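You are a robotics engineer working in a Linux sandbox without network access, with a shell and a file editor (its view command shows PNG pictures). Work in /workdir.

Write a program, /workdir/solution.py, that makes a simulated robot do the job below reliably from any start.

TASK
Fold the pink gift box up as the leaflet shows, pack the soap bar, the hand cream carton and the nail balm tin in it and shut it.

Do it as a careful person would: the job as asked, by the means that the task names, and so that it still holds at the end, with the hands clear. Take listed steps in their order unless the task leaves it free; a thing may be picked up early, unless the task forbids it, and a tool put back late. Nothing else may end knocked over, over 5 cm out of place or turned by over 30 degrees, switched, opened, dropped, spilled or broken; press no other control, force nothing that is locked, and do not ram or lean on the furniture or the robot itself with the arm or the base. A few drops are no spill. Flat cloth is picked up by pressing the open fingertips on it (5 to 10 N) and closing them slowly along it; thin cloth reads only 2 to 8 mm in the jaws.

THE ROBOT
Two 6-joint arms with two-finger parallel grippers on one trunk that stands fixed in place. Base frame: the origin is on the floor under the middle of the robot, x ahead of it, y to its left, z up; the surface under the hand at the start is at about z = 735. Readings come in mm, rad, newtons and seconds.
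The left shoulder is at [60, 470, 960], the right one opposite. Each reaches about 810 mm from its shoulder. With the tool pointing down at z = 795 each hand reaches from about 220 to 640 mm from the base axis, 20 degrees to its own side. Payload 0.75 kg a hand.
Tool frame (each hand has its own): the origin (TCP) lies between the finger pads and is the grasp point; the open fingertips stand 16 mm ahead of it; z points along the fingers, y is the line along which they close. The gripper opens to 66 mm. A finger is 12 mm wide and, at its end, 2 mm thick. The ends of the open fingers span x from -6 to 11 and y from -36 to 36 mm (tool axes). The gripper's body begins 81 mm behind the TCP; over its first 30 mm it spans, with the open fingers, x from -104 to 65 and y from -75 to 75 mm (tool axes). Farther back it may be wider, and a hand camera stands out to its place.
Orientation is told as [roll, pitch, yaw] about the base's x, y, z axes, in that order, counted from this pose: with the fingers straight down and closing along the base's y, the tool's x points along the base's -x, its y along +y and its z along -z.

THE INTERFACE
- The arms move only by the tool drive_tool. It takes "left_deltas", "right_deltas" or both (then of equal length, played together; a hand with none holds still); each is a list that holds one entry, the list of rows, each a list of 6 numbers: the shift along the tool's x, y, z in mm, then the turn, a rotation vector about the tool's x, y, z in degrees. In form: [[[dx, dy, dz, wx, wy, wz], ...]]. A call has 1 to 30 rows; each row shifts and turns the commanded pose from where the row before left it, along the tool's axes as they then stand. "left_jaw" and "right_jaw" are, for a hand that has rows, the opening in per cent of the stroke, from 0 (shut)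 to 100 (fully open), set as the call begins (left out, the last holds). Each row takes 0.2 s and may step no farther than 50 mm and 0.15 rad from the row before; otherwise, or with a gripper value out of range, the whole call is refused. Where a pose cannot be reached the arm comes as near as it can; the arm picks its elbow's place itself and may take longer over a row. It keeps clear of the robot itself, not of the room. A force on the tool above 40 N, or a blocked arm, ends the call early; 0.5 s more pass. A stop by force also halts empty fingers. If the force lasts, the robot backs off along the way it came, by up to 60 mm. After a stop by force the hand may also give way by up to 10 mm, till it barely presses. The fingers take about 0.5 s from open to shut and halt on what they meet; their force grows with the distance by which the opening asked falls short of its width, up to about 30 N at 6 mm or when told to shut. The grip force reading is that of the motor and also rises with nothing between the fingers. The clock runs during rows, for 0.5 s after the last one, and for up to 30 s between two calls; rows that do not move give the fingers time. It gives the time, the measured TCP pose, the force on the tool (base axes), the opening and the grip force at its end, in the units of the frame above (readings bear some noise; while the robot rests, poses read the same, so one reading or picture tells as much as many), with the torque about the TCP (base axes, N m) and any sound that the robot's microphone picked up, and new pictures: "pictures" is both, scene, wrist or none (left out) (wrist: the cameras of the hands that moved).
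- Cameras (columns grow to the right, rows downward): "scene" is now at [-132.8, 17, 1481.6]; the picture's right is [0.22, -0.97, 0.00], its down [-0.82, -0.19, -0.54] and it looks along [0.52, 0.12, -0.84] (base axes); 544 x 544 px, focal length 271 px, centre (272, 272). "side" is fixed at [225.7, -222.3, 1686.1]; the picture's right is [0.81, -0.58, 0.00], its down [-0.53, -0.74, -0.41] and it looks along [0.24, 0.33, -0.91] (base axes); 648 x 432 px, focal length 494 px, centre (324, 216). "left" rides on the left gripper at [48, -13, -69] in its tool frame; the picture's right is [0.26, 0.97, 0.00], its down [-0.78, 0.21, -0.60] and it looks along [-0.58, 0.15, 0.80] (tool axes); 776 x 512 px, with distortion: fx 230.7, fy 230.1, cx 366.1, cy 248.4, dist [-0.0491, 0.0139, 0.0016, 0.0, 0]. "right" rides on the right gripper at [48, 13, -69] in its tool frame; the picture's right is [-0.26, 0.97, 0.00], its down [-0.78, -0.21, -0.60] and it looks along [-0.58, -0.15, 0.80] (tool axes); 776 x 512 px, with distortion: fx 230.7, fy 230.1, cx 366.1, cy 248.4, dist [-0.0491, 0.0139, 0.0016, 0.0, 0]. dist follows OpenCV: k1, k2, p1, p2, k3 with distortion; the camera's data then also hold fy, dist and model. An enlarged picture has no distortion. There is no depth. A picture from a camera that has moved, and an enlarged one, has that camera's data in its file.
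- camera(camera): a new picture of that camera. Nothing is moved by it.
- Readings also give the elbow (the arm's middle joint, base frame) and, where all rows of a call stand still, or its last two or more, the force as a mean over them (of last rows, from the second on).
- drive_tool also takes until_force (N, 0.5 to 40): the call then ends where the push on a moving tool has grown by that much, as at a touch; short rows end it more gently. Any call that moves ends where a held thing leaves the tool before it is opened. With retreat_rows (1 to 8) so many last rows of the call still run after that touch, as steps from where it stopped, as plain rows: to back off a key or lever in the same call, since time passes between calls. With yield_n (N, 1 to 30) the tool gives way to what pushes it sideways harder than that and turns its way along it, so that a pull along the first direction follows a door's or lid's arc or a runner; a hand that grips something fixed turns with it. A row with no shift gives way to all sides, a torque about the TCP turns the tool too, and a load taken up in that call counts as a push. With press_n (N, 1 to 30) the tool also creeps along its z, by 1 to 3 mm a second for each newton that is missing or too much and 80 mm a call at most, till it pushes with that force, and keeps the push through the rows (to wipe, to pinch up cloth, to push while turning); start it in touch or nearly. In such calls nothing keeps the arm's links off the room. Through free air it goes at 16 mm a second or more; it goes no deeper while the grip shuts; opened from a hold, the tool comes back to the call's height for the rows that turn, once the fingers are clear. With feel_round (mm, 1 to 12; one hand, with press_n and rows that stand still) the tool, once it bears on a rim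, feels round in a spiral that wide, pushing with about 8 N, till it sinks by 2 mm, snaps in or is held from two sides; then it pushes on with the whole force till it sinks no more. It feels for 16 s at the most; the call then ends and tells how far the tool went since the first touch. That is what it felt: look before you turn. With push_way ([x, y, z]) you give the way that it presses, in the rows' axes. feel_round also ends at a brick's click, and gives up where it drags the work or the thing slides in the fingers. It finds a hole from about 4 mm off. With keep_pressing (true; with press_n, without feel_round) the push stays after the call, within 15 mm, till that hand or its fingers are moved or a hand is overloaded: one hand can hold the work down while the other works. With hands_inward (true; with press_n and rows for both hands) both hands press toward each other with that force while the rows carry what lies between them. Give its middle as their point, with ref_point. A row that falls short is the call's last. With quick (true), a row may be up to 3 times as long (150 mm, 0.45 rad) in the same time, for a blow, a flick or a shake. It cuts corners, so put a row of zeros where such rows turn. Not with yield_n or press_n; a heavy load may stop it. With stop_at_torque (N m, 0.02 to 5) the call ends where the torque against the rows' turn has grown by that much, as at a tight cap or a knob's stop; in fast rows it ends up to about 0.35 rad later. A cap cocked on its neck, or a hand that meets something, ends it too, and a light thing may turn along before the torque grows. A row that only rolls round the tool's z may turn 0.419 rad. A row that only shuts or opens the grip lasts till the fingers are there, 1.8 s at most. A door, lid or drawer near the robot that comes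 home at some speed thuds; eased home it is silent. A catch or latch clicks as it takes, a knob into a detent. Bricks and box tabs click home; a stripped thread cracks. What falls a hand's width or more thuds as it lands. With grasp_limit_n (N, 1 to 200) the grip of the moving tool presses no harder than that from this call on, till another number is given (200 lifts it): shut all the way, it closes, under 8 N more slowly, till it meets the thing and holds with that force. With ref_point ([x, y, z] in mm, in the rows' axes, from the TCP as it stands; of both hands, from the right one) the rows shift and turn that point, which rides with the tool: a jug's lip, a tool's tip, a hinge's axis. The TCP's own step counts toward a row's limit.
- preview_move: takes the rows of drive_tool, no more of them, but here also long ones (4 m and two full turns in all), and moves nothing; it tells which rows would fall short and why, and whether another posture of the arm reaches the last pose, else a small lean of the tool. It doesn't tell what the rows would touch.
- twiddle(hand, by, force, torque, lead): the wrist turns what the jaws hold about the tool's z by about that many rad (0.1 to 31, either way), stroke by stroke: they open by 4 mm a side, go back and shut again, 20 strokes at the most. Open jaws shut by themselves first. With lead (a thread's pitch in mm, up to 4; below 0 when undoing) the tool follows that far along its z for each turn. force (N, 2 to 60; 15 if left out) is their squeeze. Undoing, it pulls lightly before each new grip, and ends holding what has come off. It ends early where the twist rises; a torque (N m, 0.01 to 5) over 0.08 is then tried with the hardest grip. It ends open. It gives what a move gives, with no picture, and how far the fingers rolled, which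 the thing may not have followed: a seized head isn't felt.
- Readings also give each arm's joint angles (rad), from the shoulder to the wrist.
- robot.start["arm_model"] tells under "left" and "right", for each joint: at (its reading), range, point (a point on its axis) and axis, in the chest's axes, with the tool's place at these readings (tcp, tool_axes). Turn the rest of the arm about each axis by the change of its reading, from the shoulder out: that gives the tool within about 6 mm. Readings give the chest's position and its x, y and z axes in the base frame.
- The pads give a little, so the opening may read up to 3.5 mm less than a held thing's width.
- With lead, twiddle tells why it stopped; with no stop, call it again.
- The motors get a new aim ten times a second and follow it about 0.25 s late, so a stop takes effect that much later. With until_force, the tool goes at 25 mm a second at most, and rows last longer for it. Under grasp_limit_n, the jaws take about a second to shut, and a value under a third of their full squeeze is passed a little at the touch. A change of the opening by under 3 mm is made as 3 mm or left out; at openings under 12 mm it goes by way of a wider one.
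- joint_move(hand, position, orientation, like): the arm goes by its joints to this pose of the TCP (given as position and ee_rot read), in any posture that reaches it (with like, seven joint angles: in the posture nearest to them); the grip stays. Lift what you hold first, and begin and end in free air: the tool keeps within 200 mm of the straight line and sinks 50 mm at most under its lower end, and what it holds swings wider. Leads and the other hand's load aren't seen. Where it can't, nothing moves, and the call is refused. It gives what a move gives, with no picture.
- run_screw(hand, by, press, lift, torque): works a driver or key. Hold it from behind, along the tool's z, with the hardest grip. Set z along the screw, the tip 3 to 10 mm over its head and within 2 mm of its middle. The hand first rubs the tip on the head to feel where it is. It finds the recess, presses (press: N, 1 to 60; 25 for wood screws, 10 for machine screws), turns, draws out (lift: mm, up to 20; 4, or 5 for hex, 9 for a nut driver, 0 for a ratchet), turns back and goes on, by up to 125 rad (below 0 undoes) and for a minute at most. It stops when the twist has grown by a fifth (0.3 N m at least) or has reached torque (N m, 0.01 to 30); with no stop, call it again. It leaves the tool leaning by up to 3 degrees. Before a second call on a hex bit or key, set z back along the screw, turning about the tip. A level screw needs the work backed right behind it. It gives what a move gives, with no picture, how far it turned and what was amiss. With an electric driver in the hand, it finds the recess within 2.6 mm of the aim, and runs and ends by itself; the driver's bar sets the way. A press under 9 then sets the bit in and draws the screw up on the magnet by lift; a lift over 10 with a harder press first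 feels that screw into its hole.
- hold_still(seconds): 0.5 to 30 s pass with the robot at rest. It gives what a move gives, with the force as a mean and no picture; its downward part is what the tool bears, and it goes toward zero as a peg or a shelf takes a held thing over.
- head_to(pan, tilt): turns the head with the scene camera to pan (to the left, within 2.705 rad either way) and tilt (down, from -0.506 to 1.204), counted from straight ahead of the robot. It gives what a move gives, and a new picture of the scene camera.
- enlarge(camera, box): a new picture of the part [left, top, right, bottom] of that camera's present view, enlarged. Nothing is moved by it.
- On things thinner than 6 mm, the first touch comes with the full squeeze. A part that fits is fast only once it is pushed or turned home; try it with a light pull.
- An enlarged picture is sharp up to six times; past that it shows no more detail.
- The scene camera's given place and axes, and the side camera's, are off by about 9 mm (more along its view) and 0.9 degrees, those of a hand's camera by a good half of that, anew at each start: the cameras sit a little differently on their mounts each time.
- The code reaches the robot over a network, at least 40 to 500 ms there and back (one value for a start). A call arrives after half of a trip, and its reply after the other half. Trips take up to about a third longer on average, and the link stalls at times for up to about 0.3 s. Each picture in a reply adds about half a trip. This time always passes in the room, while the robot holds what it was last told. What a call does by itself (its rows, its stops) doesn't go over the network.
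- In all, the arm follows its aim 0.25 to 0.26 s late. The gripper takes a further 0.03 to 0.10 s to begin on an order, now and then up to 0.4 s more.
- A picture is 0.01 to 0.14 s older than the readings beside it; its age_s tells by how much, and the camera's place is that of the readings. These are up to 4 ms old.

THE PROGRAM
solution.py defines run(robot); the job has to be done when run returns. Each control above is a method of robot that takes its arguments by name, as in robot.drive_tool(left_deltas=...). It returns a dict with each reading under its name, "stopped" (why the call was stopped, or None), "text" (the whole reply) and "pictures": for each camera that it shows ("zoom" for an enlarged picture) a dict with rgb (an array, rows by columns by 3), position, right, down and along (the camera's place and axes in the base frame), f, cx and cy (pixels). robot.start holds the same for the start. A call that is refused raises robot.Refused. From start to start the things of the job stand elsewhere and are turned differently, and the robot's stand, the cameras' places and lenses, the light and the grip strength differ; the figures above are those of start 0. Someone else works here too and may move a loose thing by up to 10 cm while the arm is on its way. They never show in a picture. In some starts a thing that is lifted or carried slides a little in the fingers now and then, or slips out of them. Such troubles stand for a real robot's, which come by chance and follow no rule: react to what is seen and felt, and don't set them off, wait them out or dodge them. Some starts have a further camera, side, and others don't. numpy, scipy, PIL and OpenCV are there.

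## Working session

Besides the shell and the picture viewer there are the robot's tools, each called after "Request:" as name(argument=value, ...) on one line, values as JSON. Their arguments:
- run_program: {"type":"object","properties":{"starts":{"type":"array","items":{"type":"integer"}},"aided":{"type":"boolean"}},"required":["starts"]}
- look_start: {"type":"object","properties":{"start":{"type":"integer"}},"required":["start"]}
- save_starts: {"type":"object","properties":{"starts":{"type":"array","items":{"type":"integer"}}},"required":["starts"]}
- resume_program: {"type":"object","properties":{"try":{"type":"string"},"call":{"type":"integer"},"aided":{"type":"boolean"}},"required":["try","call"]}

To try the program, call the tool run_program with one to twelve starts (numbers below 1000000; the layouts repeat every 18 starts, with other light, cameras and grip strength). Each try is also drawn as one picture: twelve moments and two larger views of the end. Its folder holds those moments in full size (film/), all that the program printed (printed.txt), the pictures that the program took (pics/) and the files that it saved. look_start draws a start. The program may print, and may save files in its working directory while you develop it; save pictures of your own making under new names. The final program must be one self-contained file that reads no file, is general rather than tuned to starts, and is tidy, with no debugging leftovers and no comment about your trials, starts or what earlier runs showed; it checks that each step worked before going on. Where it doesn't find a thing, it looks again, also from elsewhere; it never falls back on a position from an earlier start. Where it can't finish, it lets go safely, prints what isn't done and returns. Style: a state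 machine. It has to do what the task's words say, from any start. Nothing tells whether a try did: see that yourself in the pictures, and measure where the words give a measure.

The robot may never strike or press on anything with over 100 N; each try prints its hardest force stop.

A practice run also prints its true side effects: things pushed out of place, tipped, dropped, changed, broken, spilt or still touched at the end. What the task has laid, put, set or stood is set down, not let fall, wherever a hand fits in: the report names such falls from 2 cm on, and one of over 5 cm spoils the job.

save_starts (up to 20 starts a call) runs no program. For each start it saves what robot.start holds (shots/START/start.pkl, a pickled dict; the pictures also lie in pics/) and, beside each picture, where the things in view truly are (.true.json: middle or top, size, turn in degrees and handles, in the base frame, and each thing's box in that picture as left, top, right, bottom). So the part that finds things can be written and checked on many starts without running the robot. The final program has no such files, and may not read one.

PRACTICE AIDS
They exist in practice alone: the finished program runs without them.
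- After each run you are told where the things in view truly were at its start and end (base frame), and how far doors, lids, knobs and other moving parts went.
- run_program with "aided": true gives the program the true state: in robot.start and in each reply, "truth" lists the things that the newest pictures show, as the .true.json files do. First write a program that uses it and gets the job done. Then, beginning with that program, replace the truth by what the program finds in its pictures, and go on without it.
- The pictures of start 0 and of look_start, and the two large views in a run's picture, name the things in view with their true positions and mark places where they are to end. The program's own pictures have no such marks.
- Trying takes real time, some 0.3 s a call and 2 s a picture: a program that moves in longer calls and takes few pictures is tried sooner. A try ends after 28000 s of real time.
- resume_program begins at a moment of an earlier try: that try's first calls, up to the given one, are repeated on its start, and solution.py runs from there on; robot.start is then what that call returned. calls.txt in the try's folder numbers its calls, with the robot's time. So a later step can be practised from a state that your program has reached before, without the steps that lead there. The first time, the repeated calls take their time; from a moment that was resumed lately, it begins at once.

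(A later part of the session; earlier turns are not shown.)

```bash
cd /workdir && cat dev/devkit.py; cat ov.sh lg.sh
```

```text
import pickle,time,traceback
np.set_printoptions(suppress=True,linewidth=200,precision=1)
OUT=open('out.txt','w')
def say(*a): print(*[round(float(x),1) if isinstance(x,(float,np.floating)) else x for x in a],file=OUT); OUT.flush()
Motion.say=lambda s,*a:None if a[0]=='search' and float(a[-1])>0.35 and s.robot.n>60 else say(*a)
NAMES={'pink gift box '+k:v for k,v in {'left side':'left','right side':'right','front wall':'front','wall top':'rim','inner wall':'inner','back wall':'back','lid':'lid','lid flap':'flap','left lid wing':'left wing','right lid wing':'right wing','left front ear':'left front ear','right front ear':'right front ear','left back ear':'left back ear','right back ear':'right back ear'}.items()}
def xyy(p): return np.r_[p.p[:2],bearing_of(p.R[:,0])]
def brief(ang): return ' '.join(f"{''.join(w[0] for w in k.split()) if ' ' in k else k[:3]}={ang[k]:.0f}" for k in PANELS if abs(ang.get(k,0))>1.5)
class Count:
    def __init__(s,r,n=0): s._r=r; s.n=n; s.start=r.start; s.Refused=r.Refused; s.last=r.start; s.T={t['name']:t for t in r.start.get('truth',[])}; s.clock=0
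    def __getattr__(s,k):
        f=getattr(s._r,k)
        def g(**kw):
            s.n+=1; r=s.last=f(**kw); s.clock=r.get('clock',s.clock)
            s.T.update({t['name']:t for t in r.get('truth') or []})
            for sd in SIDES:
                if np.linalg.norm(r.get(sd+'_wrist_force',0))>32: say('FORCE',s.n,sd,np.array(r[sd+'_wrist_force']))
            if r.get('heard'): say('SOUND',s.n,r['heard'])
            if r.get('stopped') or 'out of reach' in r.get('text',''): say('HALT',s.n,r['stopped'],[l for l in r['text'].split('\n') if 'reach' in l])
            return r
        return g
def _plain(o,memo,skip=('robot','reply','rgb','smooth','light','pink')):
    if isinstance(o,dict): return {'__d':[(_plain(k,memo,skip),_plain(v,memo,skip)) for k,v in o.items()]}
    if isinstance(o,(list,tuple)): return type(o)(_plain(v,memo,skip) for v in o)
    if type(o).__name__ in globals() and hasattr(o,'__dict__') and not isinstance(o,np.ndarray):
        if id(o) in memo: return {'__r':id(o)}
        memo[id(o)]=1
        return {'__c':type(o).__name__,'id':id(o),'v':_plain({k:v for k,v in o.__dict__.items() if k not in skip},memo,skip)}
    return o
def _build(o,memo):
    if isinstance(o,dict):
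        if '__d' in o: return {_build(k,memo):_build(v,memo) for k,v in o['__d']}
        if '__r' in o: return memo[o['__r']]
        x=memo[o['id']]=object.__new__(globals()[o['__c']]); x.__dict__.update(_build(o['v'],memo)); return x
    if isinstance(o,(list,tuple)): return type(o)(_build(v,memo) for v in o)
    return o
def dump(m,name):
    import zlib
    open(f'ck_{name}_{m.robot.n}.pkl','wb').write(zlib.compress(pickle.dumps(_plain({k:(np.uint8(np.minimum(v,40)) if k=='brink' else v) for k,v in m.__dict__.items() if k not in('robot','reply')},{}))))
def resume(cls,robot):
    import base64,zlib
    m=cls.__new__(cls); m.__dict__.update(_build(pickle.loads(zlib.decompress(base64.b64decode(CK))),{})); m.robot=Count(robot,CKN); m.tries=Counter(m.tries); m.tally=[]; return m
def keep(name,view,extra=None):
    d={k:getattr(view,k) for k in('focal','centre','dist')}; d.update(p=view.pose.p,R=view.pose.R,png=cv2.imencode('.png',view.rgb)[1],extra=extra)
    open(name+'.pkl','wb').write(pickle.dumps(d))
def report(s,plans):
    s.what=plans[0].move.what; s.tally=getattr(s,'tally',[])+[s.what]
    if s.tally.count(s.what)>(12 if 'move the box'==s.what else 8 if isinstance(plans[0].move,Fold) else 3): raise RuntimeError('too many tries')
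    for p in plans: say('  ',s.robot.n,'t=%d'%s.robot.clock,'cpu=%d'%time.process_time(),p.move.what,p.arm.side,p.cost+p.tightness,{k:v for k,v in p.way.__dict__.items() if np.isscalar(v) and k!='effort'},p.way.poses[1](TIP).round().astype(int),p.way.poses[1].R[:2,2])
Motion.report=report
Motion.measured=Motion.probe=Motion.seen=lambda s,*a:None
def why(j,move,place,n=2):
    say('why',move.what,'squeeze',j.free(place(move.swept)))
    for side in move.sides:
        arm=j.arms[side]; costs,paths,elbows=j.reach(move,place,arm); rows=[]
        for i in np.argsort(costs)[:min(150,np.isfinite(costs).sum())]:
            p=Plan(arm,move,move.ways[i],place,paths[i],elbows[i],costs[i]); T=[]
            for pose,gap,bulk,st in zip(p.way.poses,p.way.gaps,p.bulk,move.stages):
                fa=bulk[-7:]
                T.append([pose(BODY_POINTS)[:,2].min()-6,j.free((place@pose)(hand_points(round(gap))),move.meets)-4,j.free(fa)-FOREARM+5,hand_distance(pose,gap,st.shunned)*2-2,hand_distance(pose,gap,st.everything,False)-4,cdist(fa,place(st.everything[::8])).min(initial=120)-FOREARM])
            rows.append((np.min(T),p,np.array(T)))
        say(' ',side,'reachable',np.isfinite(costs).sum(),'of',len(costs))
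        for r,p,T in sorted(rows,key=lambda x:-x[0])[:n]: say('   ',p.cost,p.way.poses[1](TIP),p.way.poses[1].R[:,2],'table,fix,forefix,finger,body,fore',T.min(0),T.argmin(0))
def truth_carton(T,old):
    ang={NAMES[n]:t['now'] for n,t in T.items() if n in NAMES}; b=T.get('pink gift box')
    c=Carton(Pose(),{**old.angles,**ang}); obs=[]
    if b: c.angles['floor']=c.angles['back'] if b['tilt']>10 and abs(b['tilt']-c.angles['back'])<4 else 0
    for n,t in T.items():
        k=NAMES.get(n,'')
        if k in('front','back','lid','left','right') or 'ear' in k:
            o=np.array(PANELS[k][3]); obs.append((c.frame(k)(vec(*(o.min(0)+o.max(0))/2,0)),vec(*t['centre'])))
    if len(obs)<2: return c.at(old.pose)
    A,B=np.array(obs).swapaxes(0,1)
    return c.at(box_pose(*least_squares(lambda x:(box_pose(*x)(A)-B)[:,:2].ravel(),xyy(old.pose)).x))
def truth_of(reply): return {t['name']:t for t in reply.get('truth') or []}
def probe(s,arm,*tag):
    gap,force=arm.gap,s.carton.pose.R.T@arm.force
    s.robot.camera(camera=arm.side)
    T=truth_of(s.robot.last); b=T.get('pink gift box'); inv=s.carton.pose.inv()@s.M
    say('    ',*tag,'gap',gap,'F',force,'|',b and (inv(b['centre']),b['tilt']),brief({NAMES[n]:t['now'] for n,t in T.items() if n in NAMES}),
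        [(n[:4],(arm.true_pose().inv()@s.M)(t['centre']),round((t['yaw']-bearing_of(arm.true_pose().R[:,1]))%180-90),t['tilt']) for n,t in T.items() if 'gift' not in n and np.linalg.norm(s.M(t['centre'])-arm.true_pose().p)<60])
class Aided(Job):
    M=None
    def probe(s,arm,*tag):
        if tag[0] in('clamped','leg'): return
        row=['    ',*tag,'gap',arm.gap,'F',s.carton.pose.R.T@arm.force]
        if tag[0] in('ajar','ready','in','off'):
            snap(s,tag[0],(0,0,60),150); T=truth_of(s.robot.last)
            if T: c=truth_carton(T,s.carton.at(s.M.inv()@s.carton.pose)); row=['    ',tag[0],brief({k:c.angles[k] for k in('back','lid','flap','left wing','right wing')}),xyy(s.carton.pose.inv()@s.M@c.pose),(s.carton.pose.inv()@arm.true_pose())(TIP)]
        say(*row)
    def shot(s,view,name,**extra):
        keep(f'{name}_{s.robot.n:04d}',view,dict(T=truth_of(s.robot.last),M=(s.M.p,s.M.R),balls=[s.bulk(a) for a in s.arms.values()],box=(xyy(s.carton.pose),s.carton.angles),**extra))
    def seen(s,t,best,guesses):
        T=truth_of(s.robot.last)
        if s.M is None: s.M=s.carton.pose@truth_carton(T,s.carton).pose.inv()
        s.shot(t.view,'look',what=getattr(s,'what',''),guesses=[(xyy(g.pose),g.angles) for g in guesses],best=(xyy(best.pose),best.angles))
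        true=truth_carton(T,best.at(s.M.inv()@best.pose)); true=true.at(s.M@true.pose)
        say('  -> moved',xyy(guesses[0].pose.inv()@best.pose),'%.2f'%t.agreement(best),brief({k:v for k,v in best.angles.items() if abs(v-guesses[-1].angles[k])>3}),*(['| err',xyy(true.pose.inv()@best.pose),brief({k:d for k in PANELS if abs(d:=best.angles[k]-true.angles[k])>3})] if T else []))
    def hovered(s,t,found,shift):
        s.shot(t.view,'hover',what=s.what); T=truth_of(s.robot.last); true=s.M@truth_carton(T,found.at(s.M.inv()@found.pose)).pose
        if shift>1.2 or t.agreement(found)<0.7: say('    hover',len(t.features(found)[0]),'%.2f'%t.agreement(found),xyy(s.carton.pose.inv()@found.pose),'err',xyy(true.inv()@found.pose))
    def measured(s,g,view,guess,fits):
        t=truth_of(s.robot.last).get(g.name); M=s.M or Pose(); hand=view.size[0]>600
        if s.M: s.shot(view,'gift',name_=g.name,guess=(guess.p,guess.R),stance=g.stance,laden=any(a.laden for a in s.arms.values()))
        sh,st,p=max(fits,key=lambda f:f[0])
        say('     hand' if hand else '     scene',g.name[:4],*['%.2f'%f[0] for f in fits[:2]],*(['in box',xyy(s.carton.pose.inv()@p)] if s.is_in_box(p) else []),*(['moved',(guess.inv()@p).p] if hand else []),
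            *(['err',p((0,0,g.size[2]/2))-M(t['centre']),0 if g.round else (xyy(p)[2]-xyy(M)[2]-t['yaw']+90)%180-90,t['tilt']] if t else []))
def drive(j,state,stop=None,most=22):
    count={}; trouble=None
    while state and state.__name__!=stop:
        n=state.__name__; count[n]=count.get(n,0)+1
        if n!='survey' and not trouble: dump(j,n)
        if count[n]>most: say('GIVING UP in',n); return
        try:
            if trouble and n!='survey': j.step_back(j.let_go())
            state,trouble=state(),None
            if n=='survey': j.look()
        except (Trouble,j.robot.Refused) as e:
            say('TROUBLE',j.robot.n,e); count[n]+=4; trouble=e
    say('END',j.robot.n,j.robot.clock,time.process_time())
def whyteam(j,move,place):
    say('at',xyy(place))
    for side in move.sides:
        arm=j.arms[side]; works=[p for p in j.rank(move,place,arm) if j.tightness(p)<99]
        for h,sl in move.helpers if works else ():
            hs=[p for p in j.rank(h,place,j.other(arm)) if j.tightness(p)<99]
            b=max([(apart(p.bulk,w.bulk[sl]),p,w) for p in hs for w in works[:12]],key=lambda k:k[0],default=None)
            say(' ',side,'works',len(works),min(w.cost+w.tightness for w in works),h.what,len(hs),b and (round(b[0],1),b[1].way.poses[1](TIP),b[1].way.poses[1].R[:,2],round(b[1].cost,1),b[2].way.poses[1].R[:,2]))
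        if not works: say(' ',side,'no work; ranked',len(j.rank(move,place,arm)))
View.grey=1.0; Thing.fallen=False
def snap(j,name,spot=(0,-80,40),reach=130):
    cv2.imwrite(f'snap_{j.robot.n:04d}_{name}.png',j.zoom(j.carton.pose(spot),reach).rgb[...,::-1])
def resume2(cls,robot):
    global CK,CKN
    best=None
    for CK,CKN,st in CKS:
        j=resume(cls,robot); d=sum(np.abs(a.q-np.array(robot.start[s+'_joint angles'])[JOINTS]).sum() for s,a in j.arms.items())
        if best is None or d<best[0]: best=(d,j,getattr(j,st))
    say('resumed',best[0]*1000,best[1].robot.n); return best[1:]
class Steps(Aided):
    def move(s,arm,*poses,**kw):
        try: super().move(arm,*poses,**kw)
        finally:
          if arm.true_pose()(TIP)[2]<TABLE+130:
            v=s.zoom(s.carton.pose((0,-70,50)),110); T=truth_of(s.robot.last); im=v.rgb[...,::-1].copy()
            for sg in(1,-1):
                for p in v.project(arm.true_pose()((SKIN[::2]+(0,arm.gap/2,0))*(1,sg,1))): cv2.circle(im,tuple(np.int32(p)),0,(0,255,0),-1)
            cv2.imwrite(f'snap_{s.robot.n:04d}.png',im)
            c=truth_carton(T,s.carton.at(s.M.inv()@s.carton.pose)); inv=s.carton.pose.inv(); tip=(inv@arm.true_pose())(TIP)
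            say('  ',s.robot.n,arm.side[0],tip.round().astype(int),tip-(inv@arm.true_pose(arm.q_goal))(TIP),'g%.0f'%arm.gap,(inv.R@arm.force).round().astype(int),xyy(inv@s.M@c.pose),brief({NAMES[n]:t['now'] for n,t in T.items() if NAMES.get(n) in('front','rim','inner','left front ear','right front ear')}))
#!/bin/bash
for d in /workdir/runs/$1_start*; do echo "== ${d##*start}: $(grep "TROUBLE\|GIVING\|Error\|^END\|jammed" $d/out.txt | sed -E 's/\(the readings.*//; s/stopped: stopped in//; s/ the / /g; s/TROUBLE/T/' | cut -c1-110 | uniq -f2 | tr '\n' ';')"; done
#!/bin/bash
# lg.sh start [run]   (F=pattern: print from the first line that matches)
d=$(ls -d /workdir/runs/${2:-*}_start$1 | tail -1)
sed -n "/${F:-.}/,\$p" $d/out.txt | grep -v "^cal\|^\[\|^station\|costs [0-6]\.\|^ *[~^]*$\|^tray\|^clamped \(0.[6-9]\|1.[0-6]\)\| top gap\|File\|^ *self\.\|^ *if \|^ *try" | sed -E "s/'//g;"'s/ +/ /g; s/cpu=[0-9]+ //; s/ t=[0-9]+//; s/\[ /[/g; s/ \]/]/g; s/ \[\]//; s/ \{\}//; s/array//g; s/\(the readings.*//; s/; the commanded.*//; s/(along|pitch|flip): //g; s/ the / /g; s/([0-9])\.([], ])/\1\2/g; s/[(),]//g; s/(fro|rim|inn|lfe|lbe|rfe|rbe)=(8[5-9]|9[0-2]) ?//g; s/(lef|rig)=(89|90) ?//g; s/-> moved/->/; s/\| err \[-?0[.0-9]* -?0[.0-9]* -?0[.0-5]*\] ?/|/; s/hold box down/pin/' | awk '/^stroke/{printf "%s%s/%s ",(p?"":"strokes(" $2 ") "),$4,$5;p=1;next}{p=0;print}' | cut -c1-${W:-190}
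```

Request:
run_program(starts=[100,101,102,103,104,105,106,107,108,109,110,111])

```text
start 100: the program ran to its end; ended at 2221 s after 994 calls; force stops 0; side effects: none; picture: runs/076_start100/film.png
truly, at the start (base frame, mm): pink gift box middle [360.0, -26.0, 736.0], turned -50.0 degrees; soap bar middle [662.0, -126.0, 749.0], turned 165.0 degrees; pink gift box inside top [361.0, -26.0, 737.0], turned -50.0 degrees; hand cream carton middle [564.0, -137.0, 749.0], turned -113.0 degrees; nail balm tin middle [630.0, -210.0, 748.0], turned 159.0 degrees; pink gift box right front ear middle [364.0, -167.0, 736.0], turned to -0.0 degrees (shut 90.0, open 0.0); pink gift box left back ear middle [354.0, 114.0, 736.0], turned to 0.0 degrees (shut 90.0, open 0.0); pink gift box right side middle [431.0, -113.0, 736.0], turned to -0.0 degrees (shut 90.0, open 0.0); pink gift box left side middle [288.0, 60.0, 736.0], turned to -0.0 degrees (shut 90.0, open 0.0); pink gift box wall top middle [272.0, -99.0, 736.0], turned to -0.0 degrees (shut 90.0, open 0.0); pink gift box front wall middle [294.0, -81.0, 736.0], turned to -0.0 degrees (shut 90.0, open 0.0); pink gift box inner wall middle [250.0, -117.0, 736.0], turned to -0.0 degrees (shut 90.0, open 0.0); pink gift box left lid wing middle [426.0, 161.0, 736.0], turned to 0.0 degrees (shut 90.0, open 0.0); pink gift box back wall middle [426.0, 28.0, 736.0], turned to -0.0 degrees (shut 90.0, open 0.0); pink gift box left front ear middle [222.0, 4.0, 736.0], turned to -0.0 degrees (shut 90.0, open 0.0); pink gift box lid middle [489.0, 81.0, 736.0], turned to -0.0 degrees (shut 90.0, open 0.0)
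truly, at the end (base frame, mm): pink gift box middle [330.0, 6.0, 736.0], turned -45.0 degrees; soap bar middle [302.0, 38.0, 747.0], turned 131.0 degrees; pink gift box inside top [331.0, 7.0, 737.0], turned -45.0 degrees; hand cream carton middle [333.0, 1.0, 747.0], turned -135.0 degrees; nail balm tin middle [369.0, -29.0, 746.0], turned 111.0 degrees; pink gift box left back ear middle [329.0, 88.0, 761.0], turned to 89.5 degrees (shut 90.0, open 0.0); pink gift box right front ear middle [330.0, -75.0, 762.0], turned to 89.6 degrees (shut 90.0, open 0.0); pink gift box left lid wing middle [275.0, 64.0, 768.0], turned to 97.5 degrees (shut 90.0, open 0.0); pink gift box left side middle [269.0, 66.0, 762.0], turned to 90.8 degrees (shut 90.0, open 0.0); pink gift box wall top middle [289.0, -35.0, 788.0], turned to 88.3 degrees (shut 90.0, open 0.0); pink gift box back wall middle [372.0, 50.0, 762.0], turned to 87.8 degrees (shut 90.0, open 0.0); pink gift box right side middle [391.0, -54.0, 762.0], turned to 89.6 degrees (shut 90.0, open 0.0); pink gift box right lid wing middle [389.0, -48.0, 768.0], turned to 96.5 degrees (shut 90.0, open 0.0); pink gift box front wall middle [288.0, -36.0, 762.0], turned to 89.5 degrees (shut 90.0, open 0.0)
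truly, parts that move: pink gift box right front ear turns from 90 (shut) to 0 (open) degrees: -0 at the start, -17.7 to 146.7 on the way, 89.6 at the end; pink gift box left back ear turns from 90 (shut) to 0 (open) degrees: 0 at the start, -8.6 to 146.9 on the way, 89.5 at the end; pink gift box right side turns from 90 (shut) to 0 (open) degrees: -0 at the start, -0 to 148.6 on the way, 89.6 at the end; pink gift box left side turns from 90 (shut) to 0 (open) degrees: -0 at the start, -0 to 144.9 on the way, 90.8 at the end; pink gift box wall top turns from 90 (shut) to 0 (open) degrees: -0 at the start, -0.3 to 102.8 on the way, 88.3 at the end; pink gift box front wall turns from 90 (shut) to 0 (open) degrees: -0 at the start, -0 to 90.5 on the way, 89.5 at the end; pink gift box inner wall turns from 90 (shut) to 0 (open) degrees: -0 at the start, -0 to 105.4 on the way, 90.9 at the end; pink gift box left lid wing turns from 90 (shut) to 0 (open) degrees: 0 at the start, 0 to 163.4 on the way, 97.5 at the end
The box is folded, packed and shut.

start 101: the program ran to its end; ended at 2282 s after 986 calls; force stops 0; side effects: none; picture: runs/076_start101/film.png
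truly, at the start (base frame, mm): pink gift box middle [337.0, 142.0, 736.0], turned -26.0 degrees; soap bar middle [591.0, -142.0, 749.0], turned 114.0 degrees; pink gift box inside top [338.0, 144.0, 737.0], turned -26.0 degrees; hand cream carton middle [521.0, -73.0, 749.0], turned -164.0 degrees; nail balm tin middle [506.0, -171.0, 748.0], turned 108.0 degrees; gift goods tray middle [537.0, -122.0, 739.0], turned 108.0 degrees; pink gift box front wall middle [300.0, 65.0, 736.0], turned to -0.0 degrees (shut 90.0, open 0.0); pink gift box wall top middle [287.0, 40.0, 736.0], turned to -0.0 degrees (shut 90.0, open 0.0); pink gift box left front ear middle [199.0, 113.0, 736.0], turned to -0.0 degrees (shut 90.0, open 0.0); pink gift box inner wall middle [275.0, 15.0, 736.0], turned to -0.0 degrees (shut 90.0, open 0.0); pink gift box right front ear middle [400.0, 16.0, 736.0], turned to -0.0 degrees (shut 90.0, open 0.0); pink gift box left side middle [236.0, 191.0, 736.0], turned to -0.0 degrees (shut 90.0, open 0.0); pink gift box back wall middle [374.0, 220.0, 736.0], turned to -0.0 degrees (shut 90.0, open 0.0); pink gift box right side middle [438.0, 94.0, 736.0], turned to -0.0 degrees (shut 90.0, open 0.0); pink gift box left back ear middle [274.0, 268.0, 736.0], turned to 0.0 degrees (shut 90.0, open 0.0); pink gift box right back ear middle [475.0, 170.0, 736.0], turned to 0.0 degrees (shut 90.0, open 0.0)
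truly, at the end (base frame, mm): pink gift box middle [315.0, 78.0, 736.0], turned -59.0 degrees; soap bar middle [335.0, 45.0, 747.0], turned 121.0 degrees; pink gift box inside top [316.0, 79.0, 737.0], turned -59.0 degrees; hand cream carton middle [311.0, 89.0, 747.0], turned -148.0 degrees; nail balm tin middle [291.0, 124.0, 746.0], turned -139.0 degrees; pink gift box left back ear middle [333.0, 158.0, 762.0], turned to 89.5 degrees (shut 90.0, open 0.0); pink gift box left lid wing middle [274.0, 149.0, 768.0], turned to 93.3 degrees (shut 90.0, open 0.0); pink gift box left side middle [270.0, 152.0, 762.0], turned to 89.8 degrees (shut 90.0, open 0.0); gift box leaflet middle [655.0, 396.0, 868.0], turned -45.0 degrees; pink gift box back wall middle [367.0, 110.0, 762.0], turned to 87.7 degrees (shut 90.0, open 0.0); pink gift box lid middle [320.0, 81.0, 788.0], turned to 92.6 degrees (shut 90.0, open 0.0); pink gift box left front ear middle [236.0, 97.0, 762.0], turned to 89.6 degrees (shut 90.0, open 0.0); pink gift box wall top middle [266.0, 48.0, 788.0], turned to 89.5 degrees (shut 90.0, open 0.0); pink gift box right back ear middle [394.0, 59.0, 762.0], turned to 89.5 degrees (shut 90.0, open 0.0); pink gift box lid flap middle [271.0, 52.0, 765.0], turned to 87.2 degrees (shut 90.0, open 0.0); pink gift box inner wall middle [268.0, 50.0, 762.0], turned to 89.7 degrees (shut 90.0, open 0.0)
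truly, parts that move: pink gift box front wall turns from 90 (shut) to 0 (open) degrees: -0 at the start, -0.4 to 89.9 on the way, 89.5 at the end; pink gift box wall top turns from 90 (shut) to 0 (open) degrees: -0 at the start, -0.2 to 99.7 on the way, 89.5 at the end; pink gift box left front ear turns from 90 (shut) to 0 (open) degrees: -0 at the start, -27.7 to 148.2 on the way, 89.6 at the end; pink gift box inner wall turns from 90 (shut) to 0 (open) degrees: -0 at the start, -0 to 104.7 on the way, 89.7 at the end; pink gift box right front ear turns from 90 (shut) to 0 (open) degrees: -0 at the start, -10.7 to 147.6 on the way, 89.6 at the end; pink gift box left side turns from 90 (shut) to 0 (open) degrees: -0 at the start, -0 to 149.4 on the way, 89.8 at the end; pink gift box back wall turns from 90 (shut) to 0 (open) degrees: -0 at the start, -1.8 to 90.5 on the way, 87.7 at the end; pink gift box right side turns from 90 (shut) to 0 (open) degrees: -0 at the start, -0 to 146 on the way, 90.4 at the end
The box is folded, packed and shut.

start 102: the program ran to its end; ended at 1999 s after 945 calls; force stops 0; side effects: none; picture: runs/076_start102/film.png
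truly, at the start (base frame, mm): pink gift box middle [261.0, 170.0, 736.0], turned -49.0 degrees; soap bar middle [578.0, 22.0, 749.0], turned -160.0 degrees; pink gift box inside top [262.0, 171.0, 737.0], turned -49.0 degrees; hand cream carton middle [503.0, -43.0, 749.0], turned -78.0 degrees; nail balm tin middle [599.0, -66.0, 748.0], turned -166.0 degrees; pink gift box lid middle [387.0, 281.0, 736.0], turned to -0.0 degrees (shut 90.0, open 0.0); pink gift box back wall middle [326.0, 227.0, 736.0], turned to -0.0 degrees (shut 90.0, open 0.0); pink gift box right lid wing middle [457.0, 206.0, 736.0], turned to 0.0 degrees (shut 90.0, open 0.0); pink gift box right back ear middle [399.0, 142.0, 736.0], turned to 0.0 degrees (shut 90.0, open 0.0); pink gift box lid flap middle [446.0, 332.0, 736.0], turned to -0.0 degrees (shut 90.0, open 0.0); pink gift box left lid wing middle [323.0, 359.0, 736.0], turned to 0.0 degrees (shut 90.0, open 0.0); pink gift box left back ear middle [252.0, 310.0, 736.0], turned to 0.0 degrees (shut 90.0, open 0.0); pink gift box right side middle [335.0, 86.0, 736.0], turned to -0.0 degrees (shut 90.0, open 0.0); pink gift box left side middle [187.0, 254.0, 736.0], turned to -0.0 degrees (shut 90.0, open 0.0); gift box leaflet middle [613.0, 417.0, 868.0], turned -52.0 degrees; pink gift box front wall middle [197.0, 114.0, 736.0], turned to -0.0 degrees (shut 90.0, open 0.0)
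truly, at the end (base frame, mm): pink gift box middle [317.0, 138.0, 736.0], turned -42.0 degrees; soap bar middle [301.0, 174.0, 747.0], turned -47.0 degrees; pink gift box inside top [317.0, 139.0, 737.0], turned -42.0 degrees; hand cream carton middle [333.0, 137.0, 747.0], turned -132.0 degrees; nail balm tin middle [356.0, 103.0, 746.0], turned -88.0 degrees; pink gift box left back ear middle [313.0, 220.0, 761.0], turned to 89.5 degrees (shut 90.0, open 0.0); gift box leaflet middle [613.0, 417.0, 868.0], turned -52.0 degrees; pink gift box left lid wing middle [259.0, 195.0, 766.0], turned to 94.2 degrees (shut 90.0, open 0.0); pink gift box left side middle [253.0, 196.0, 762.0], turned to 90.7 degrees (shut 90.0, open 0.0); pink gift box back wall middle [358.0, 183.0, 762.0], turned to 87.8 degrees (shut 90.0, open 0.0); pink gift box lid middle [320.0, 142.0, 786.0], turned to 94.5 degrees (shut 90.0, open 0.0); pink gift box right back ear middle [399.0, 141.0, 762.0], turned to 89.5 degrees (shut 90.0, open 0.0); pink gift box wall top middle [278.0, 96.0, 788.0], turned to 88.0 degrees (shut 90.0, open 0.0); pink gift box lid flap middle [282.0, 100.0, 762.0], turned to 85.4 degrees (shut 90.0, open 0.0); pink gift box inner wall middle [280.0, 98.0, 763.0], turned to 91.2 degrees (shut 90.0, open 0.0); pink gift box front wall middle [276.0, 94.0, 762.0], turned to 89.5 degrees (shut 90.0, open 0.0)
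truly, parts that move: pink gift box lid turns from 90 (shut) to 0 (open) degrees: -0 at the start, -0.2 to 94.5 on the way, 94.5 at the end; pink gift box back wall turns from 90 (shut) to 0 (open) degrees: -0 at the start, -3.5 to 90.5 on the way, 87.8 at the end; pink gift box right lid wing turns from 90 (shut) to 0 (open) degrees: 0 at the start, 0 to 154.4 on the way, 91.7 at the end; pink gift box right back ear turns from 90 (shut) to 0 (open) degrees: 0 at the start, -8.8 to 147.3 on the way, 89.5 at the end; pink gift box lid flap turns from 90 (shut) to 0 (open) degrees: -0 at the start, -0 to 112.2 on the way, 85.4 at the end; pink gift box left lid wing turns from 90 (shut) to 0 (open) degrees: 0 at the start, 0 to 158.4 on the way, 94.2 at the end; pink gift box left back ear turns from 90 (shut) to 0 (open) degrees: 0 at the start, -18 to 147.7 on the way, 89.5 at the end; pink gift box right side turns from 90 (shut) to 0 (open) degrees: -0 at the start, -0 to 145 on the way, 89.6 at the end
The box is folded, packed and shut.

start 103: the program ran to its end; ended at 2650 s after 1239 calls; force stops 8, the hardest at 46 N; side effects: none; picture: runs/076_start103/film.png
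truly, at the start (base frame, mm): pink gift box middle [274.0, 149.0, 736.0], turned -81.0 degrees; soap bar middle [547.0, -80.0, 750.0], turned 82.0 degrees; pink gift box inside top [275.0, 149.0, 737.0], turned -81.0 degrees; hand cream carton middle [526.0, 16.0, 751.0], turned 164.0 degrees; nail balm tin middle [460.0, -58.0, 749.0], turned 76.0 degrees; pink gift box right side middle [293.0, 38.0, 736.0], turned to 0.0 degrees (shut 90.0, open 0.0); pink gift box right back ear middle [376.0, 53.0, 736.0], turned to -0.0 degrees (shut 90.0, open 0.0); pink gift box right front ear middle [207.0, 25.0, 736.0], turned to 0.0 degrees (shut 90.0, open 0.0); pink gift box back wall middle [359.0, 163.0, 736.0], turned to -0.0 degrees (shut 90.0, open 0.0); gift goods tray middle [513.0, -34.0, 741.0], turned 76.0 degrees; pink gift box lid middle [440.0, 177.0, 736.0], turned to 0.0 degrees (shut 90.0, open 0.0); pink gift box front wall middle [190.0, 135.0, 736.0], turned to 0.0 degrees (shut 90.0, open 0.0); pink gift box left back ear middle [340.0, 273.0, 736.0], turned to -0.0 degrees (shut 90.0, open 0.0); pink gift box left side middle [256.0, 260.0, 736.0], turned to -0.0 degrees (shut 90.0, open 0.0); pink gift box right lid wing middle [460.0, 77.0, 736.0], turned to -0.1 degrees (shut 90.0, open 0.0); pink gift box wall top middle [162.0, 130.0, 736.0], turned to 0.0 degrees (shut 90.0, open 0.0)
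truly, at the end (base frame, mm): pink gift box middle [370.0, 176.0, 736.0], turned -60.0 degrees; soap bar middle [358.0, 201.0, 747.0], turned 119.0 degrees; pink gift box inside top [371.0, 176.0, 737.0], turned -60.0 degrees; hand cream carton middle [385.0, 159.0, 747.0], turned 26.0 degrees; nail balm tin middle [402.0, 121.0, 746.0], turned 118.0 degrees; pink gift box left lid wing middle [331.0, 246.0, 792.0], turned to 94.8 degrees (shut 90.0, open 0.0); pink gift box left side middle [328.0, 250.0, 762.0], turned to 90.4 degrees (shut 90.0, open 0.0); pink gift box left back ear middle [391.0, 255.0, 762.0], turned to 89.4 degrees (shut 90.0, open 0.0); pink gift box lid middle [380.0, 181.0, 809.0], turned to 72.0 degrees (shut 90.0, open 0.0); pink gift box lid flap middle [329.0, 152.0, 809.0], turned to 93.9 degrees (shut 90.0, open 0.0); pink gift box left front ear middle [292.0, 196.0, 762.0], turned to 89.6 degrees (shut 90.0, open 0.0); gift box leaflet middle [611.0, 423.0, 868.0], turned -39.0 degrees; pink gift box back wall middle [424.0, 206.0, 762.0], turned to 85.9 degrees (shut 90.0, open 0.0); pink gift box wall top middle [320.0, 147.0, 788.0], turned to 93.1 degrees (shut 90.0, open 0.0); pink gift box front wall middle [318.0, 146.0, 762.0], turned to 89.5 degrees (shut 90.0, open 0.0); pink gift box right back ear middle [449.0, 154.0, 761.0], turned to 89.5 degrees (shut 90.0, open 0.0)
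truly, parts that move: pink gift box right side turns from 90 (shut) to 0 (open) degrees: 0 at the start, 0 to 146.5 on the way, 90.7 at the end; pink gift box right back ear turns from 90 (shut) to 0 (open) degrees: -0 at the start, -18.7 to 148.3 on the way, 89.5 at the end; pink gift box right front ear turns from 90 (shut) to 0 (open) degrees: 0 at the start, -27.7 to 147.9 on the way, 89.6 at the end; pink gift box back wall turns from 90 (shut) to 0 (open) degrees: -0 at the start, -3 to 90.5 on the way, 85.9 at the end; pink gift box lid turns from 90 (shut) to 0 (open) degrees: 0 at the start, -0.5 to 88.5 on the way, 72 at the end; pink gift box front wall turns from 90 (shut) to 0 (open) degrees: 0 at the start, -1.4 to 90.7 on the way, 89.5 at the end; pink gift box left back ear turns from 90 (shut) to 0 (open) degrees: -0 at the start, -4.3 to 148.2 on the way, 89.4 at the end; pink gift box left side turns from 90 (shut) to 0 (open) degrees: -0 at the start, -0 to 141.7 on the way, 90.4 at the end
Not done: shutting the lid (the left hand was stopped: stopped in row 4 (left hand): the force on the tool passed its limit at 43 N (the readings are from after the stop); the commanded pose is now the measured one).

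start 104: the program ran to its end; ended at 2114 s after 990 calls; force stops 0; side effects: none; picture: runs/076_start104/film.png
truly, at the start (base frame, mm): pink gift box middle [280.0, -9.0, 736.0], turned -104.0 degrees; soap bar middle [442.0, -280.0, 749.0], turned 176.0 degrees; pink gift box inside top [281.0, -9.0, 737.0], turned -104.0 degrees; hand cream carton middle [348.0, -310.0, 749.0], turned -102.0 degrees; nail balm tin middle [427.0, -369.0, 748.0], turned 170.0 degrees; pink gift box right side middle [253.0, -117.0, 736.0], turned to -0.0 degrees (shut 90.0, open 0.0); pink gift box back wall middle [363.0, -29.0, 736.0], turned to -0.0 degrees (shut 90.0, open 0.0); pink gift box right back ear middle [336.0, -137.0, 736.0], turned to 0.0 degrees (shut 90.0, open 0.0); pink gift box front wall middle [197.0, 12.0, 736.0], turned to -0.0 degrees (shut 90.0, open 0.0); pink gift box right front ear middle [169.0, -96.0, 736.0], turned to -0.0 degrees (shut 90.0, open 0.0); pink gift box wall top middle [169.0, 19.0, 736.0], turned to -0.0 degrees (shut 90.0, open 0.0); pink gift box left side middle [307.0, 100.0, 736.0], turned to -0.0 degrees (shut 90.0, open 0.0); pink gift box inner wall middle [142.0, 25.0, 736.0], turned to -0.0 degrees (shut 90.0, open 0.0); pink gift box lid middle [443.0, -49.0, 736.0], turned to -0.0 degrees (shut 90.0, open 0.0); pink gift box right lid wing middle [422.0, -148.0, 736.0], turned to 0.0 degrees (shut 90.0, open 0.0); pink gift box left back ear middle [389.0, 80.0, 736.0], turned to 0.0 degrees (shut 90.0, open 0.0)
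truly, at the end (base frame, mm): pink gift box middle [314.0, -22.0, 736.0], turned -140.0 degrees; soap bar middle [284.0, -50.0, 747.0], turned -142.0 degrees; pink gift box inside top [315.0, -23.0, 737.0], turned -140.0 degrees; hand cream carton middle [325.0, -19.0, 747.0], turned 128.0 degrees; nail balm tin middle [356.0, 6.0, 746.0], turned -88.0 degrees; gift goods tray middle [399.0, -319.0, 739.0], turned 170.0 degrees; pink gift box right back ear middle [306.0, -103.0, 761.0], turned to 89.5 degrees (shut 90.0, open 0.0); pink gift box right lid wing middle [254.0, -76.0, 766.0], turned to 95.8 degrees (shut 90.0, open 0.0); pink gift box back wall middle [353.0, -68.0, 762.0], turned to 87.8 degrees (shut 90.0, open 0.0); pink gift box right side middle [248.0, -77.0, 762.0], turned to 91.1 degrees (shut 90.0, open 0.0); pink gift box left front ear middle [320.0, 58.0, 761.0], turned to 89.6 degrees (shut 90.0, open 0.0)
truly, parts that move: pink gift box right side turns from 90 (shut) to 0 (open) degrees: -0 at the start, -0 to 145.7 on the way, 91.1 at the end; pink gift box back wall turns from 90 (shut) to 0 (open) degrees: -0 at the start, -6.3 to 90.5 on the way, 87.8 at the end; pink gift box right back ear turns from 90 (shut) to 0 (open) degrees: 0 at the start, -18.3 to 148.2 on the way, 89.5 at the end; pink gift box front wall turns from 90 (shut) to 0 (open) degrees: -0 at the start, -0 to 89.6 on the way, 89.5 at the end; pink gift box right front ear turns from 90 (shut) to 0 (open) degrees: -0 at the start, -18.4 to 149.7 on the way, 89.6 at the end; pink gift box wall top turns from 90 (shut) to 0 (open) degrees: -0 at the start, -0 to 99.8 on the way, 88 at the end; pink gift box left side turns from 90 (shut) to 0 (open) degrees: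 -0 at the start, -0 to 148.5 on the way, 90.9 at the end; pink gift box inner wall turns from 90 (shut) to 0 (open) degrees: -0 at the start, -0 to 97.3 on the way, 91.2 at the end
The box is folded, packed and shut.

start 105: the program ran to its end; ended at 2577 s after 1316 calls; force stops 1, the hardest at 40 N; side effects: none; picture: runs/076_start105/film.png
truly, at the start (base frame, mm): pink gift box middle [360.0, 236.0, 736.0], turned -55.0 degrees; soap bar middle [477.0, -120.0, 749.0], turned -26.0 degrees; pink gift box inside top [361.0, 237.0, 737.0], turned -55.0 degrees; hand cream carton middle [575.0, -129.0, 749.0], turned 56.0 degrees; nail balm tin middle [524.0, -44.0, 748.0], turned -32.0 degrees; gift goods tray middle [531.0, -101.0, 739.0], turned -32.0 degrees; pink gift box right front ear middle [353.0, 95.0, 736.0], turned to -0.0 degrees (shut 90.0, open 0.0); pink gift box front wall middle [289.0, 187.0, 736.0], turned to -0.0 degrees (shut 90.0, open 0.0); pink gift box wall top middle [266.0, 171.0, 736.0], turned to -0.0 degrees (shut 90.0, open 0.0); pink gift box inner wall middle [243.0, 155.0, 736.0], turned to -0.0 degrees (shut 90.0, open 0.0); pink gift box right side middle [424.0, 144.0, 736.0], turned to -0.0 degrees (shut 90.0, open 0.0); pink gift box left front ear middle [225.0, 278.0, 736.0], turned to -0.0 degrees (shut 90.0, open 0.0); pink gift box back wall middle [430.0, 285.0, 736.0], turned to -0.0 degrees (shut 90.0, open 0.0); pink gift box right back ear middle [493.0, 194.0, 736.0], turned to 0.0 degrees (shut 90.0, open 0.0); pink gift box left side middle [295.0, 328.0, 736.0], turned to -0.0 degrees (shut 90.0, open 0.0); pink gift box left back ear middle [365.0, 377.0, 736.0], turned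 to 0.0 degrees (shut 90.0, open 0.0)
truly, at the end (base frame, mm): pink gift box middle [366.0, 168.0, 736.0], turned -44.0 degrees; soap bar middle [340.0, 194.0, 747.0], turned -44.0 degrees; pink gift box inside top [367.0, 169.0, 737.0], turned -44.0 degrees; hand cream carton middle [382.0, 162.0, 747.0], turned -134.0 degrees; nail balm tin middle [408.0, 130.0, 746.0], turned 73.0 degrees; pink gift box left back ear middle [364.0, 250.0, 762.0], turned to 89.5 degrees (shut 90.0, open 0.0); pink gift box left lid wing middle [309.0, 227.0, 768.0], turned to 92.8 degrees (shut 90.0, open 0.0); pink gift box left side middle [304.0, 228.0, 762.0], turned to 90.4 degrees (shut 90.0, open 0.0); pink gift box back wall middle [408.0, 212.0, 762.0], turned to 87.7 degrees (shut 90.0, open 0.0); pink gift box lid middle [370.0, 172.0, 787.0], turned to 93.0 degrees (shut 90.0, open 0.0); pink gift box left front ear middle [285.0, 167.0, 762.0], turned to 89.6 degrees (shut 90.0, open 0.0); pink gift box wall top middle [326.0, 127.0, 788.0], turned to 87.4 degrees (shut 90.0, open 0.0); pink gift box right back ear middle [448.0, 169.0, 762.0], turned to 89.5 degrees (shut 90.0, open 0.0); pink gift box lid flap middle [330.0, 132.0, 765.0], turned to 86.9 degrees (shut 90.0, open 0.0); pink gift box inner wall middle [328.0, 129.0, 763.0], turned to 91.8 degrees (shut 90.0, open 0.0); pink gift box front wall middle [324.0, 125.0, 762.0], turned to 89.5 degrees (shut 90.0, open 0.0)
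truly, parts that move: pink gift box right front ear turns from 90 (shut) to 0 (open) degrees: -0 at the start, -10.4 to 147.9 on the way, 89.6 at the end; pink gift box front wall turns from 90 (shut) to 0 (open) degrees: -0 at the start, -1.6 to 89.7 on the way, 89.5 at the end; pink gift box wall top turns from 90 (shut) to 0 (open) degrees: -0 at the start, -0.2 to 99.6 on the way, 87.4 at the end; pink gift box inner wall turns from 90 (shut) to 0 (open) degrees: -0 at the start, -0 to 106.1 on the way, 91.8 at the end; pink gift box right side turns from 90 (shut) to 0 (open) degrees: -0 at the start, -0 to 145.9 on the way, 89.8 at the end; pink gift box left front ear turns from 90 (shut) to 0 (open) degrees: -0 at the start, -14.2 to 147.6 on the way, 89.6 at the end; pink gift box back wall turns from 90 (shut) to 0 (open) degrees: -0 at the start, -1.4 to 90.5 on the way, 87.7 at the end; pink gift box right back ear turns from 90 (shut) to 0 (open) degrees: 0 at the start, -11.3 to 148.1 on the way, 89.5 at the end
The box is folded, packed and shut.

start 106: the program ran to its end; ended at 1987 s after 952 calls; force stops 0; side effects: none; picture: runs/076_start106/film.png
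truly, at the start (base frame, mm): pink gift box middle [316.0, 256.0, 736.0], turned -66.0 degrees; soap bar middle [522.0, 40.0, 749.0], turned -71.0 degrees; pink gift box inside top [317.0, 256.0, 737.0], turned -66.0 degrees; hand cream carton middle [585.0, -36.0, 749.0], turned 11.0 degrees; nail balm tin middle [609.0, 60.0, 748.0], turned -77.0 degrees; pink gift box left lid wing middle [431.0, 418.0, 736.0], turned to 0.0 degrees (shut 90.0, open 0.0); pink gift box lid middle [469.0, 323.0, 736.0], turned to -0.0 degrees (shut 90.0, open 0.0); pink gift box left back ear middle [349.0, 392.0, 736.0], turned to 0.0 degrees (shut 90.0, open 0.0); gift box leaflet middle [601.0, 529.0, 868.0], turned -40.0 degrees; pink gift box back wall middle [394.0, 290.0, 736.0], turned to -0.0 degrees (shut 90.0, open 0.0); pink gift box lid flap middle [541.0, 355.0, 736.0], turned to -0.0 degrees (shut 90.0, open 0.0); pink gift box right front ear middle [282.0, 119.0, 736.0], turned to -0.0 degrees (shut 90.0, open 0.0); pink gift box left side middle [271.0, 358.0, 736.0], turned to -0.0 degrees (shut 90.0, open 0.0); pink gift box right lid wing middle [513.0, 231.0, 736.0], turned to 0.0 degrees (shut 90.0, open 0.0); pink gift box right side middle [361.0, 153.0, 736.0], turned to -0.0 degrees (shut 90.0, open 0.0); pink gift box right back ear middle [439.0, 188.0, 736.0], turned to 0.0 degrees (shut 90.0, open 0.0)
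truly, at the end (base frame, mm): pink gift box middle [334.0, 106.0, 736.0], turned -43.0 degrees; soap bar middle [303.0, 140.0, 747.0], turned -45.0 degrees; pink gift box inside top [335.0, 107.0, 737.0], turned -43.0 degrees; hand cream carton middle [345.0, 102.0, 747.0], turned 46.0 degrees; nail balm tin middle [372.0, 75.0, 746.0], turned -78.0 degrees; pink gift box left back ear middle [331.0, 188.0, 762.0], turned to 89.5 degrees (shut 90.0, open 0.0); gift box leaflet middle [601.0, 529.0, 868.0], turned -40.0 degrees; pink gift box left lid wing middle [277.0, 164.0, 768.0], turned to 93.9 degrees (shut 90.0, open 0.0); pink gift box left side middle [271.0, 165.0, 762.0], turned to 89.4 degrees (shut 90.0, open 0.0); pink gift box back wall middle [376.0, 150.0, 762.0], turned to 87.7 degrees (shut 90.0, open 0.0); pink gift box lid middle [338.0, 110.0, 787.0], turned to 92.9 degrees (shut 90.0, open 0.0); pink gift box right back ear middle [416.0, 108.0, 762.0], turned to 89.5 degrees (shut 90.0, open 0.0); pink gift box left front ear middle [253.0, 104.0, 762.0], turned to 89.6 degrees (shut 90.0, open 0.0); pink gift box wall top middle [294.0, 64.0, 788.0], turned to 90.8 degrees (shut 90.0, open 0.0); pink gift box lid flap middle [299.0, 69.0, 765.0], turned to 87.0 degrees (shut 90.0, open 0.0); pink gift box inner wall middle [296.0, 66.0, 762.0], turned to 88.4 degrees (shut 90.0, open 0.0)
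truly, parts that move: pink gift box left lid wing turns from 90 (shut) to 0 (open) degrees: 0 at the start, 0 to 157.7 on the way, 93.9 at the end; pink gift box lid turns from 90 (shut) to 0 (open) degrees: -0 at the start, -0.2 to 92.9 on the way, 92.9 at the end; pink gift box left back ear turns from 90 (shut) to 0 (open) degrees: 0 at the start, -16.4 to 148.5 on the way, 89.5 at the end; pink gift box back wall turns from 90 (shut) to 0 (open) degrees: -0 at the start, -1.3 to 90.5 on the way, 87.7 at the end; pink gift box lid flap turns from 90 (shut) to 0 (open) degrees: -0 at the start, -0.1 to 116.2 on the way, 87 at the end; pink gift box right front ear turns from 90 (shut) to 0 (open) degrees: -0 at the start, -13.8 to 148.1 on the way, 89.6 at the end; pink gift box left side turns from 90 (shut) to 0 (open) degrees: -0 at the start, -0 to 147 on the way, 89.4 at the end; pink gift box right lid wing turns from 90 (shut) to 0 (open) degrees: 0 at the start, 0 to 163.2 on the way, 97.3 at the end
The box is folded, packed and shut.

start 107: the program ran to its end; ended at 2133 s after 940 calls; force stops 0; side effects: none; picture: runs/076_start107/film.png
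truly, at the start (base frame, mm): pink gift box middle [334.0, 167.0, 736.0], turned -51.0 degrees; soap bar middle [587.0, -135.0, 749.0], turned 80.0 degrees; pink gift box inside top [335.0, 168.0, 737.0], turned -51.0 degrees; hand cream carton middle [569.0, -38.0, 749.0], turned 162.0 degrees; nail balm tin middle [501.0, -109.0, 748.0], turned 74.0 degrees; pink gift box back wall middle [401.0, 221.0, 736.0], turned to -0.0 degrees (shut 90.0, open 0.0); pink gift box left back ear middle [330.0, 307.0, 736.0], turned to 0.0 degrees (shut 90.0, open 0.0); pink gift box left side middle [264.0, 254.0, 736.0], turned to -0.0 degrees (shut 90.0, open 0.0); pink gift box lid middle [465.0, 272.0, 736.0], turned to -0.0 degrees (shut 90.0, open 0.0); pink gift box right back ear middle [471.0, 133.0, 736.0], turned to 0.0 degrees (shut 90.0, open 0.0); pink gift box right side middle [405.0, 80.0, 736.0], turned to -0.0 degrees (shut 90.0, open 0.0); pink gift box front wall middle [268.0, 113.0, 736.0], turned to -0.0 degrees (shut 90.0, open 0.0); pink gift box left lid wing middle [403.0, 354.0, 736.0], turned to 0.0 degrees (shut 90.0, open 0.0); pink gift box wall top middle [246.0, 95.0, 736.0], turned to -0.0 degrees (shut 90.0, open 0.0); pink gift box right lid wing middle [531.0, 195.0, 736.0], turned to 0.0 degrees (shut 90.0, open 0.0); pink gift box left front ear middle [197.0, 200.0, 736.0], turned to -0.0 degrees (shut 90.0, open 0.0)
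truly, at the end (base frame, mm): pink gift box middle [330.0, 10.0, 736.0], turned -8.0 degrees; soap bar middle [372.0, 7.0, 747.0], turned -7.0 degrees; pink gift box inside top [330.0, 11.0, 737.0], turned -8.0 degrees; hand cream carton middle [322.0, 12.0, 747.0], turned -98.0 degrees; nail balm tin middle [283.0, 17.0, 746.0], turned -148.0 degrees; gift box leaflet middle [622.0, 390.0, 868.0], turned -51.0 degrees; pink gift box left back ear middle [280.0, 75.0, 761.0], turned to 89.5 degrees (shut 90.0, open 0.0); pink gift box back wall middle [338.0, 70.0, 762.0], turned to 87.7 degrees (shut 90.0, open 0.0); pink gift box wall top middle [322.0, -47.0, 788.0], turned to 87.8 degrees (shut 90.0, open 0.0); pink gift box right front ear middle [378.0, -55.0, 762.0], turned to 89.6 degrees (shut 90.0, open 0.0); pink gift box right back ear middle [395.0, 59.0, 762.0], turned to 89.5 degrees (shut 90.0, open 0.0); pink gift box front wall middle [322.0, -49.0, 762.0], turned to 89.5 degrees (shut 90.0, open 0.0); pink gift box inner wall middle [323.0, -44.0, 763.0], turned to 91.4 degrees (shut 90.0, open 0.0); pink gift box lid flap middle [323.0, -41.0, 764.0], turned to 86.8 degrees (shut 90.0, open 0.0)
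truly, parts that move: pink gift box back wall turns from 90 (shut) to 0 (open) degrees: -0 at the start, -3.6 to 90.5 on the way, 87.7 at the end; pink gift box left back ear turns from 90 (shut) to 0 (open) degrees: 0 at the start, -27.7 to 147 on the way, 89.5 at the end; pink gift box left side turns from 90 (shut) to 0 (open) degrees: -0 at the start, -0 to 149.8 on the way, 90.6 at the end; pink gift box lid turns from 90 (shut) to 0 (open) degrees: -0 at the start, -0.4 to 93.1 on the way, 93.1 at the end; pink gift box right back ear turns from 90 (shut) to 0 (open) degrees: 0 at the start, -12.9 to 148.3 on the way, 89.5 at the end; pink gift box right side turns from 90 (shut) to 0 (open) degrees: -0 at the start, -0 to 147 on the way, 90.1 at the end; pink gift box front wall turns from 90 (shut) to 0 (open) degrees: -0 at the start, -1.4 to 89.6 on the way, 89.5 at the end; pink gift box left lid wing turns from 90 (shut) to 0 (open) degrees: 0 at the start, 0 to 162 on the way, 96.7 at the end
The box is folded, packed and shut.

start 108: the program ran to its end; ended at 2371 s after 968 calls; force stops 0; side effects: none; picture: runs/076_start108/film.png
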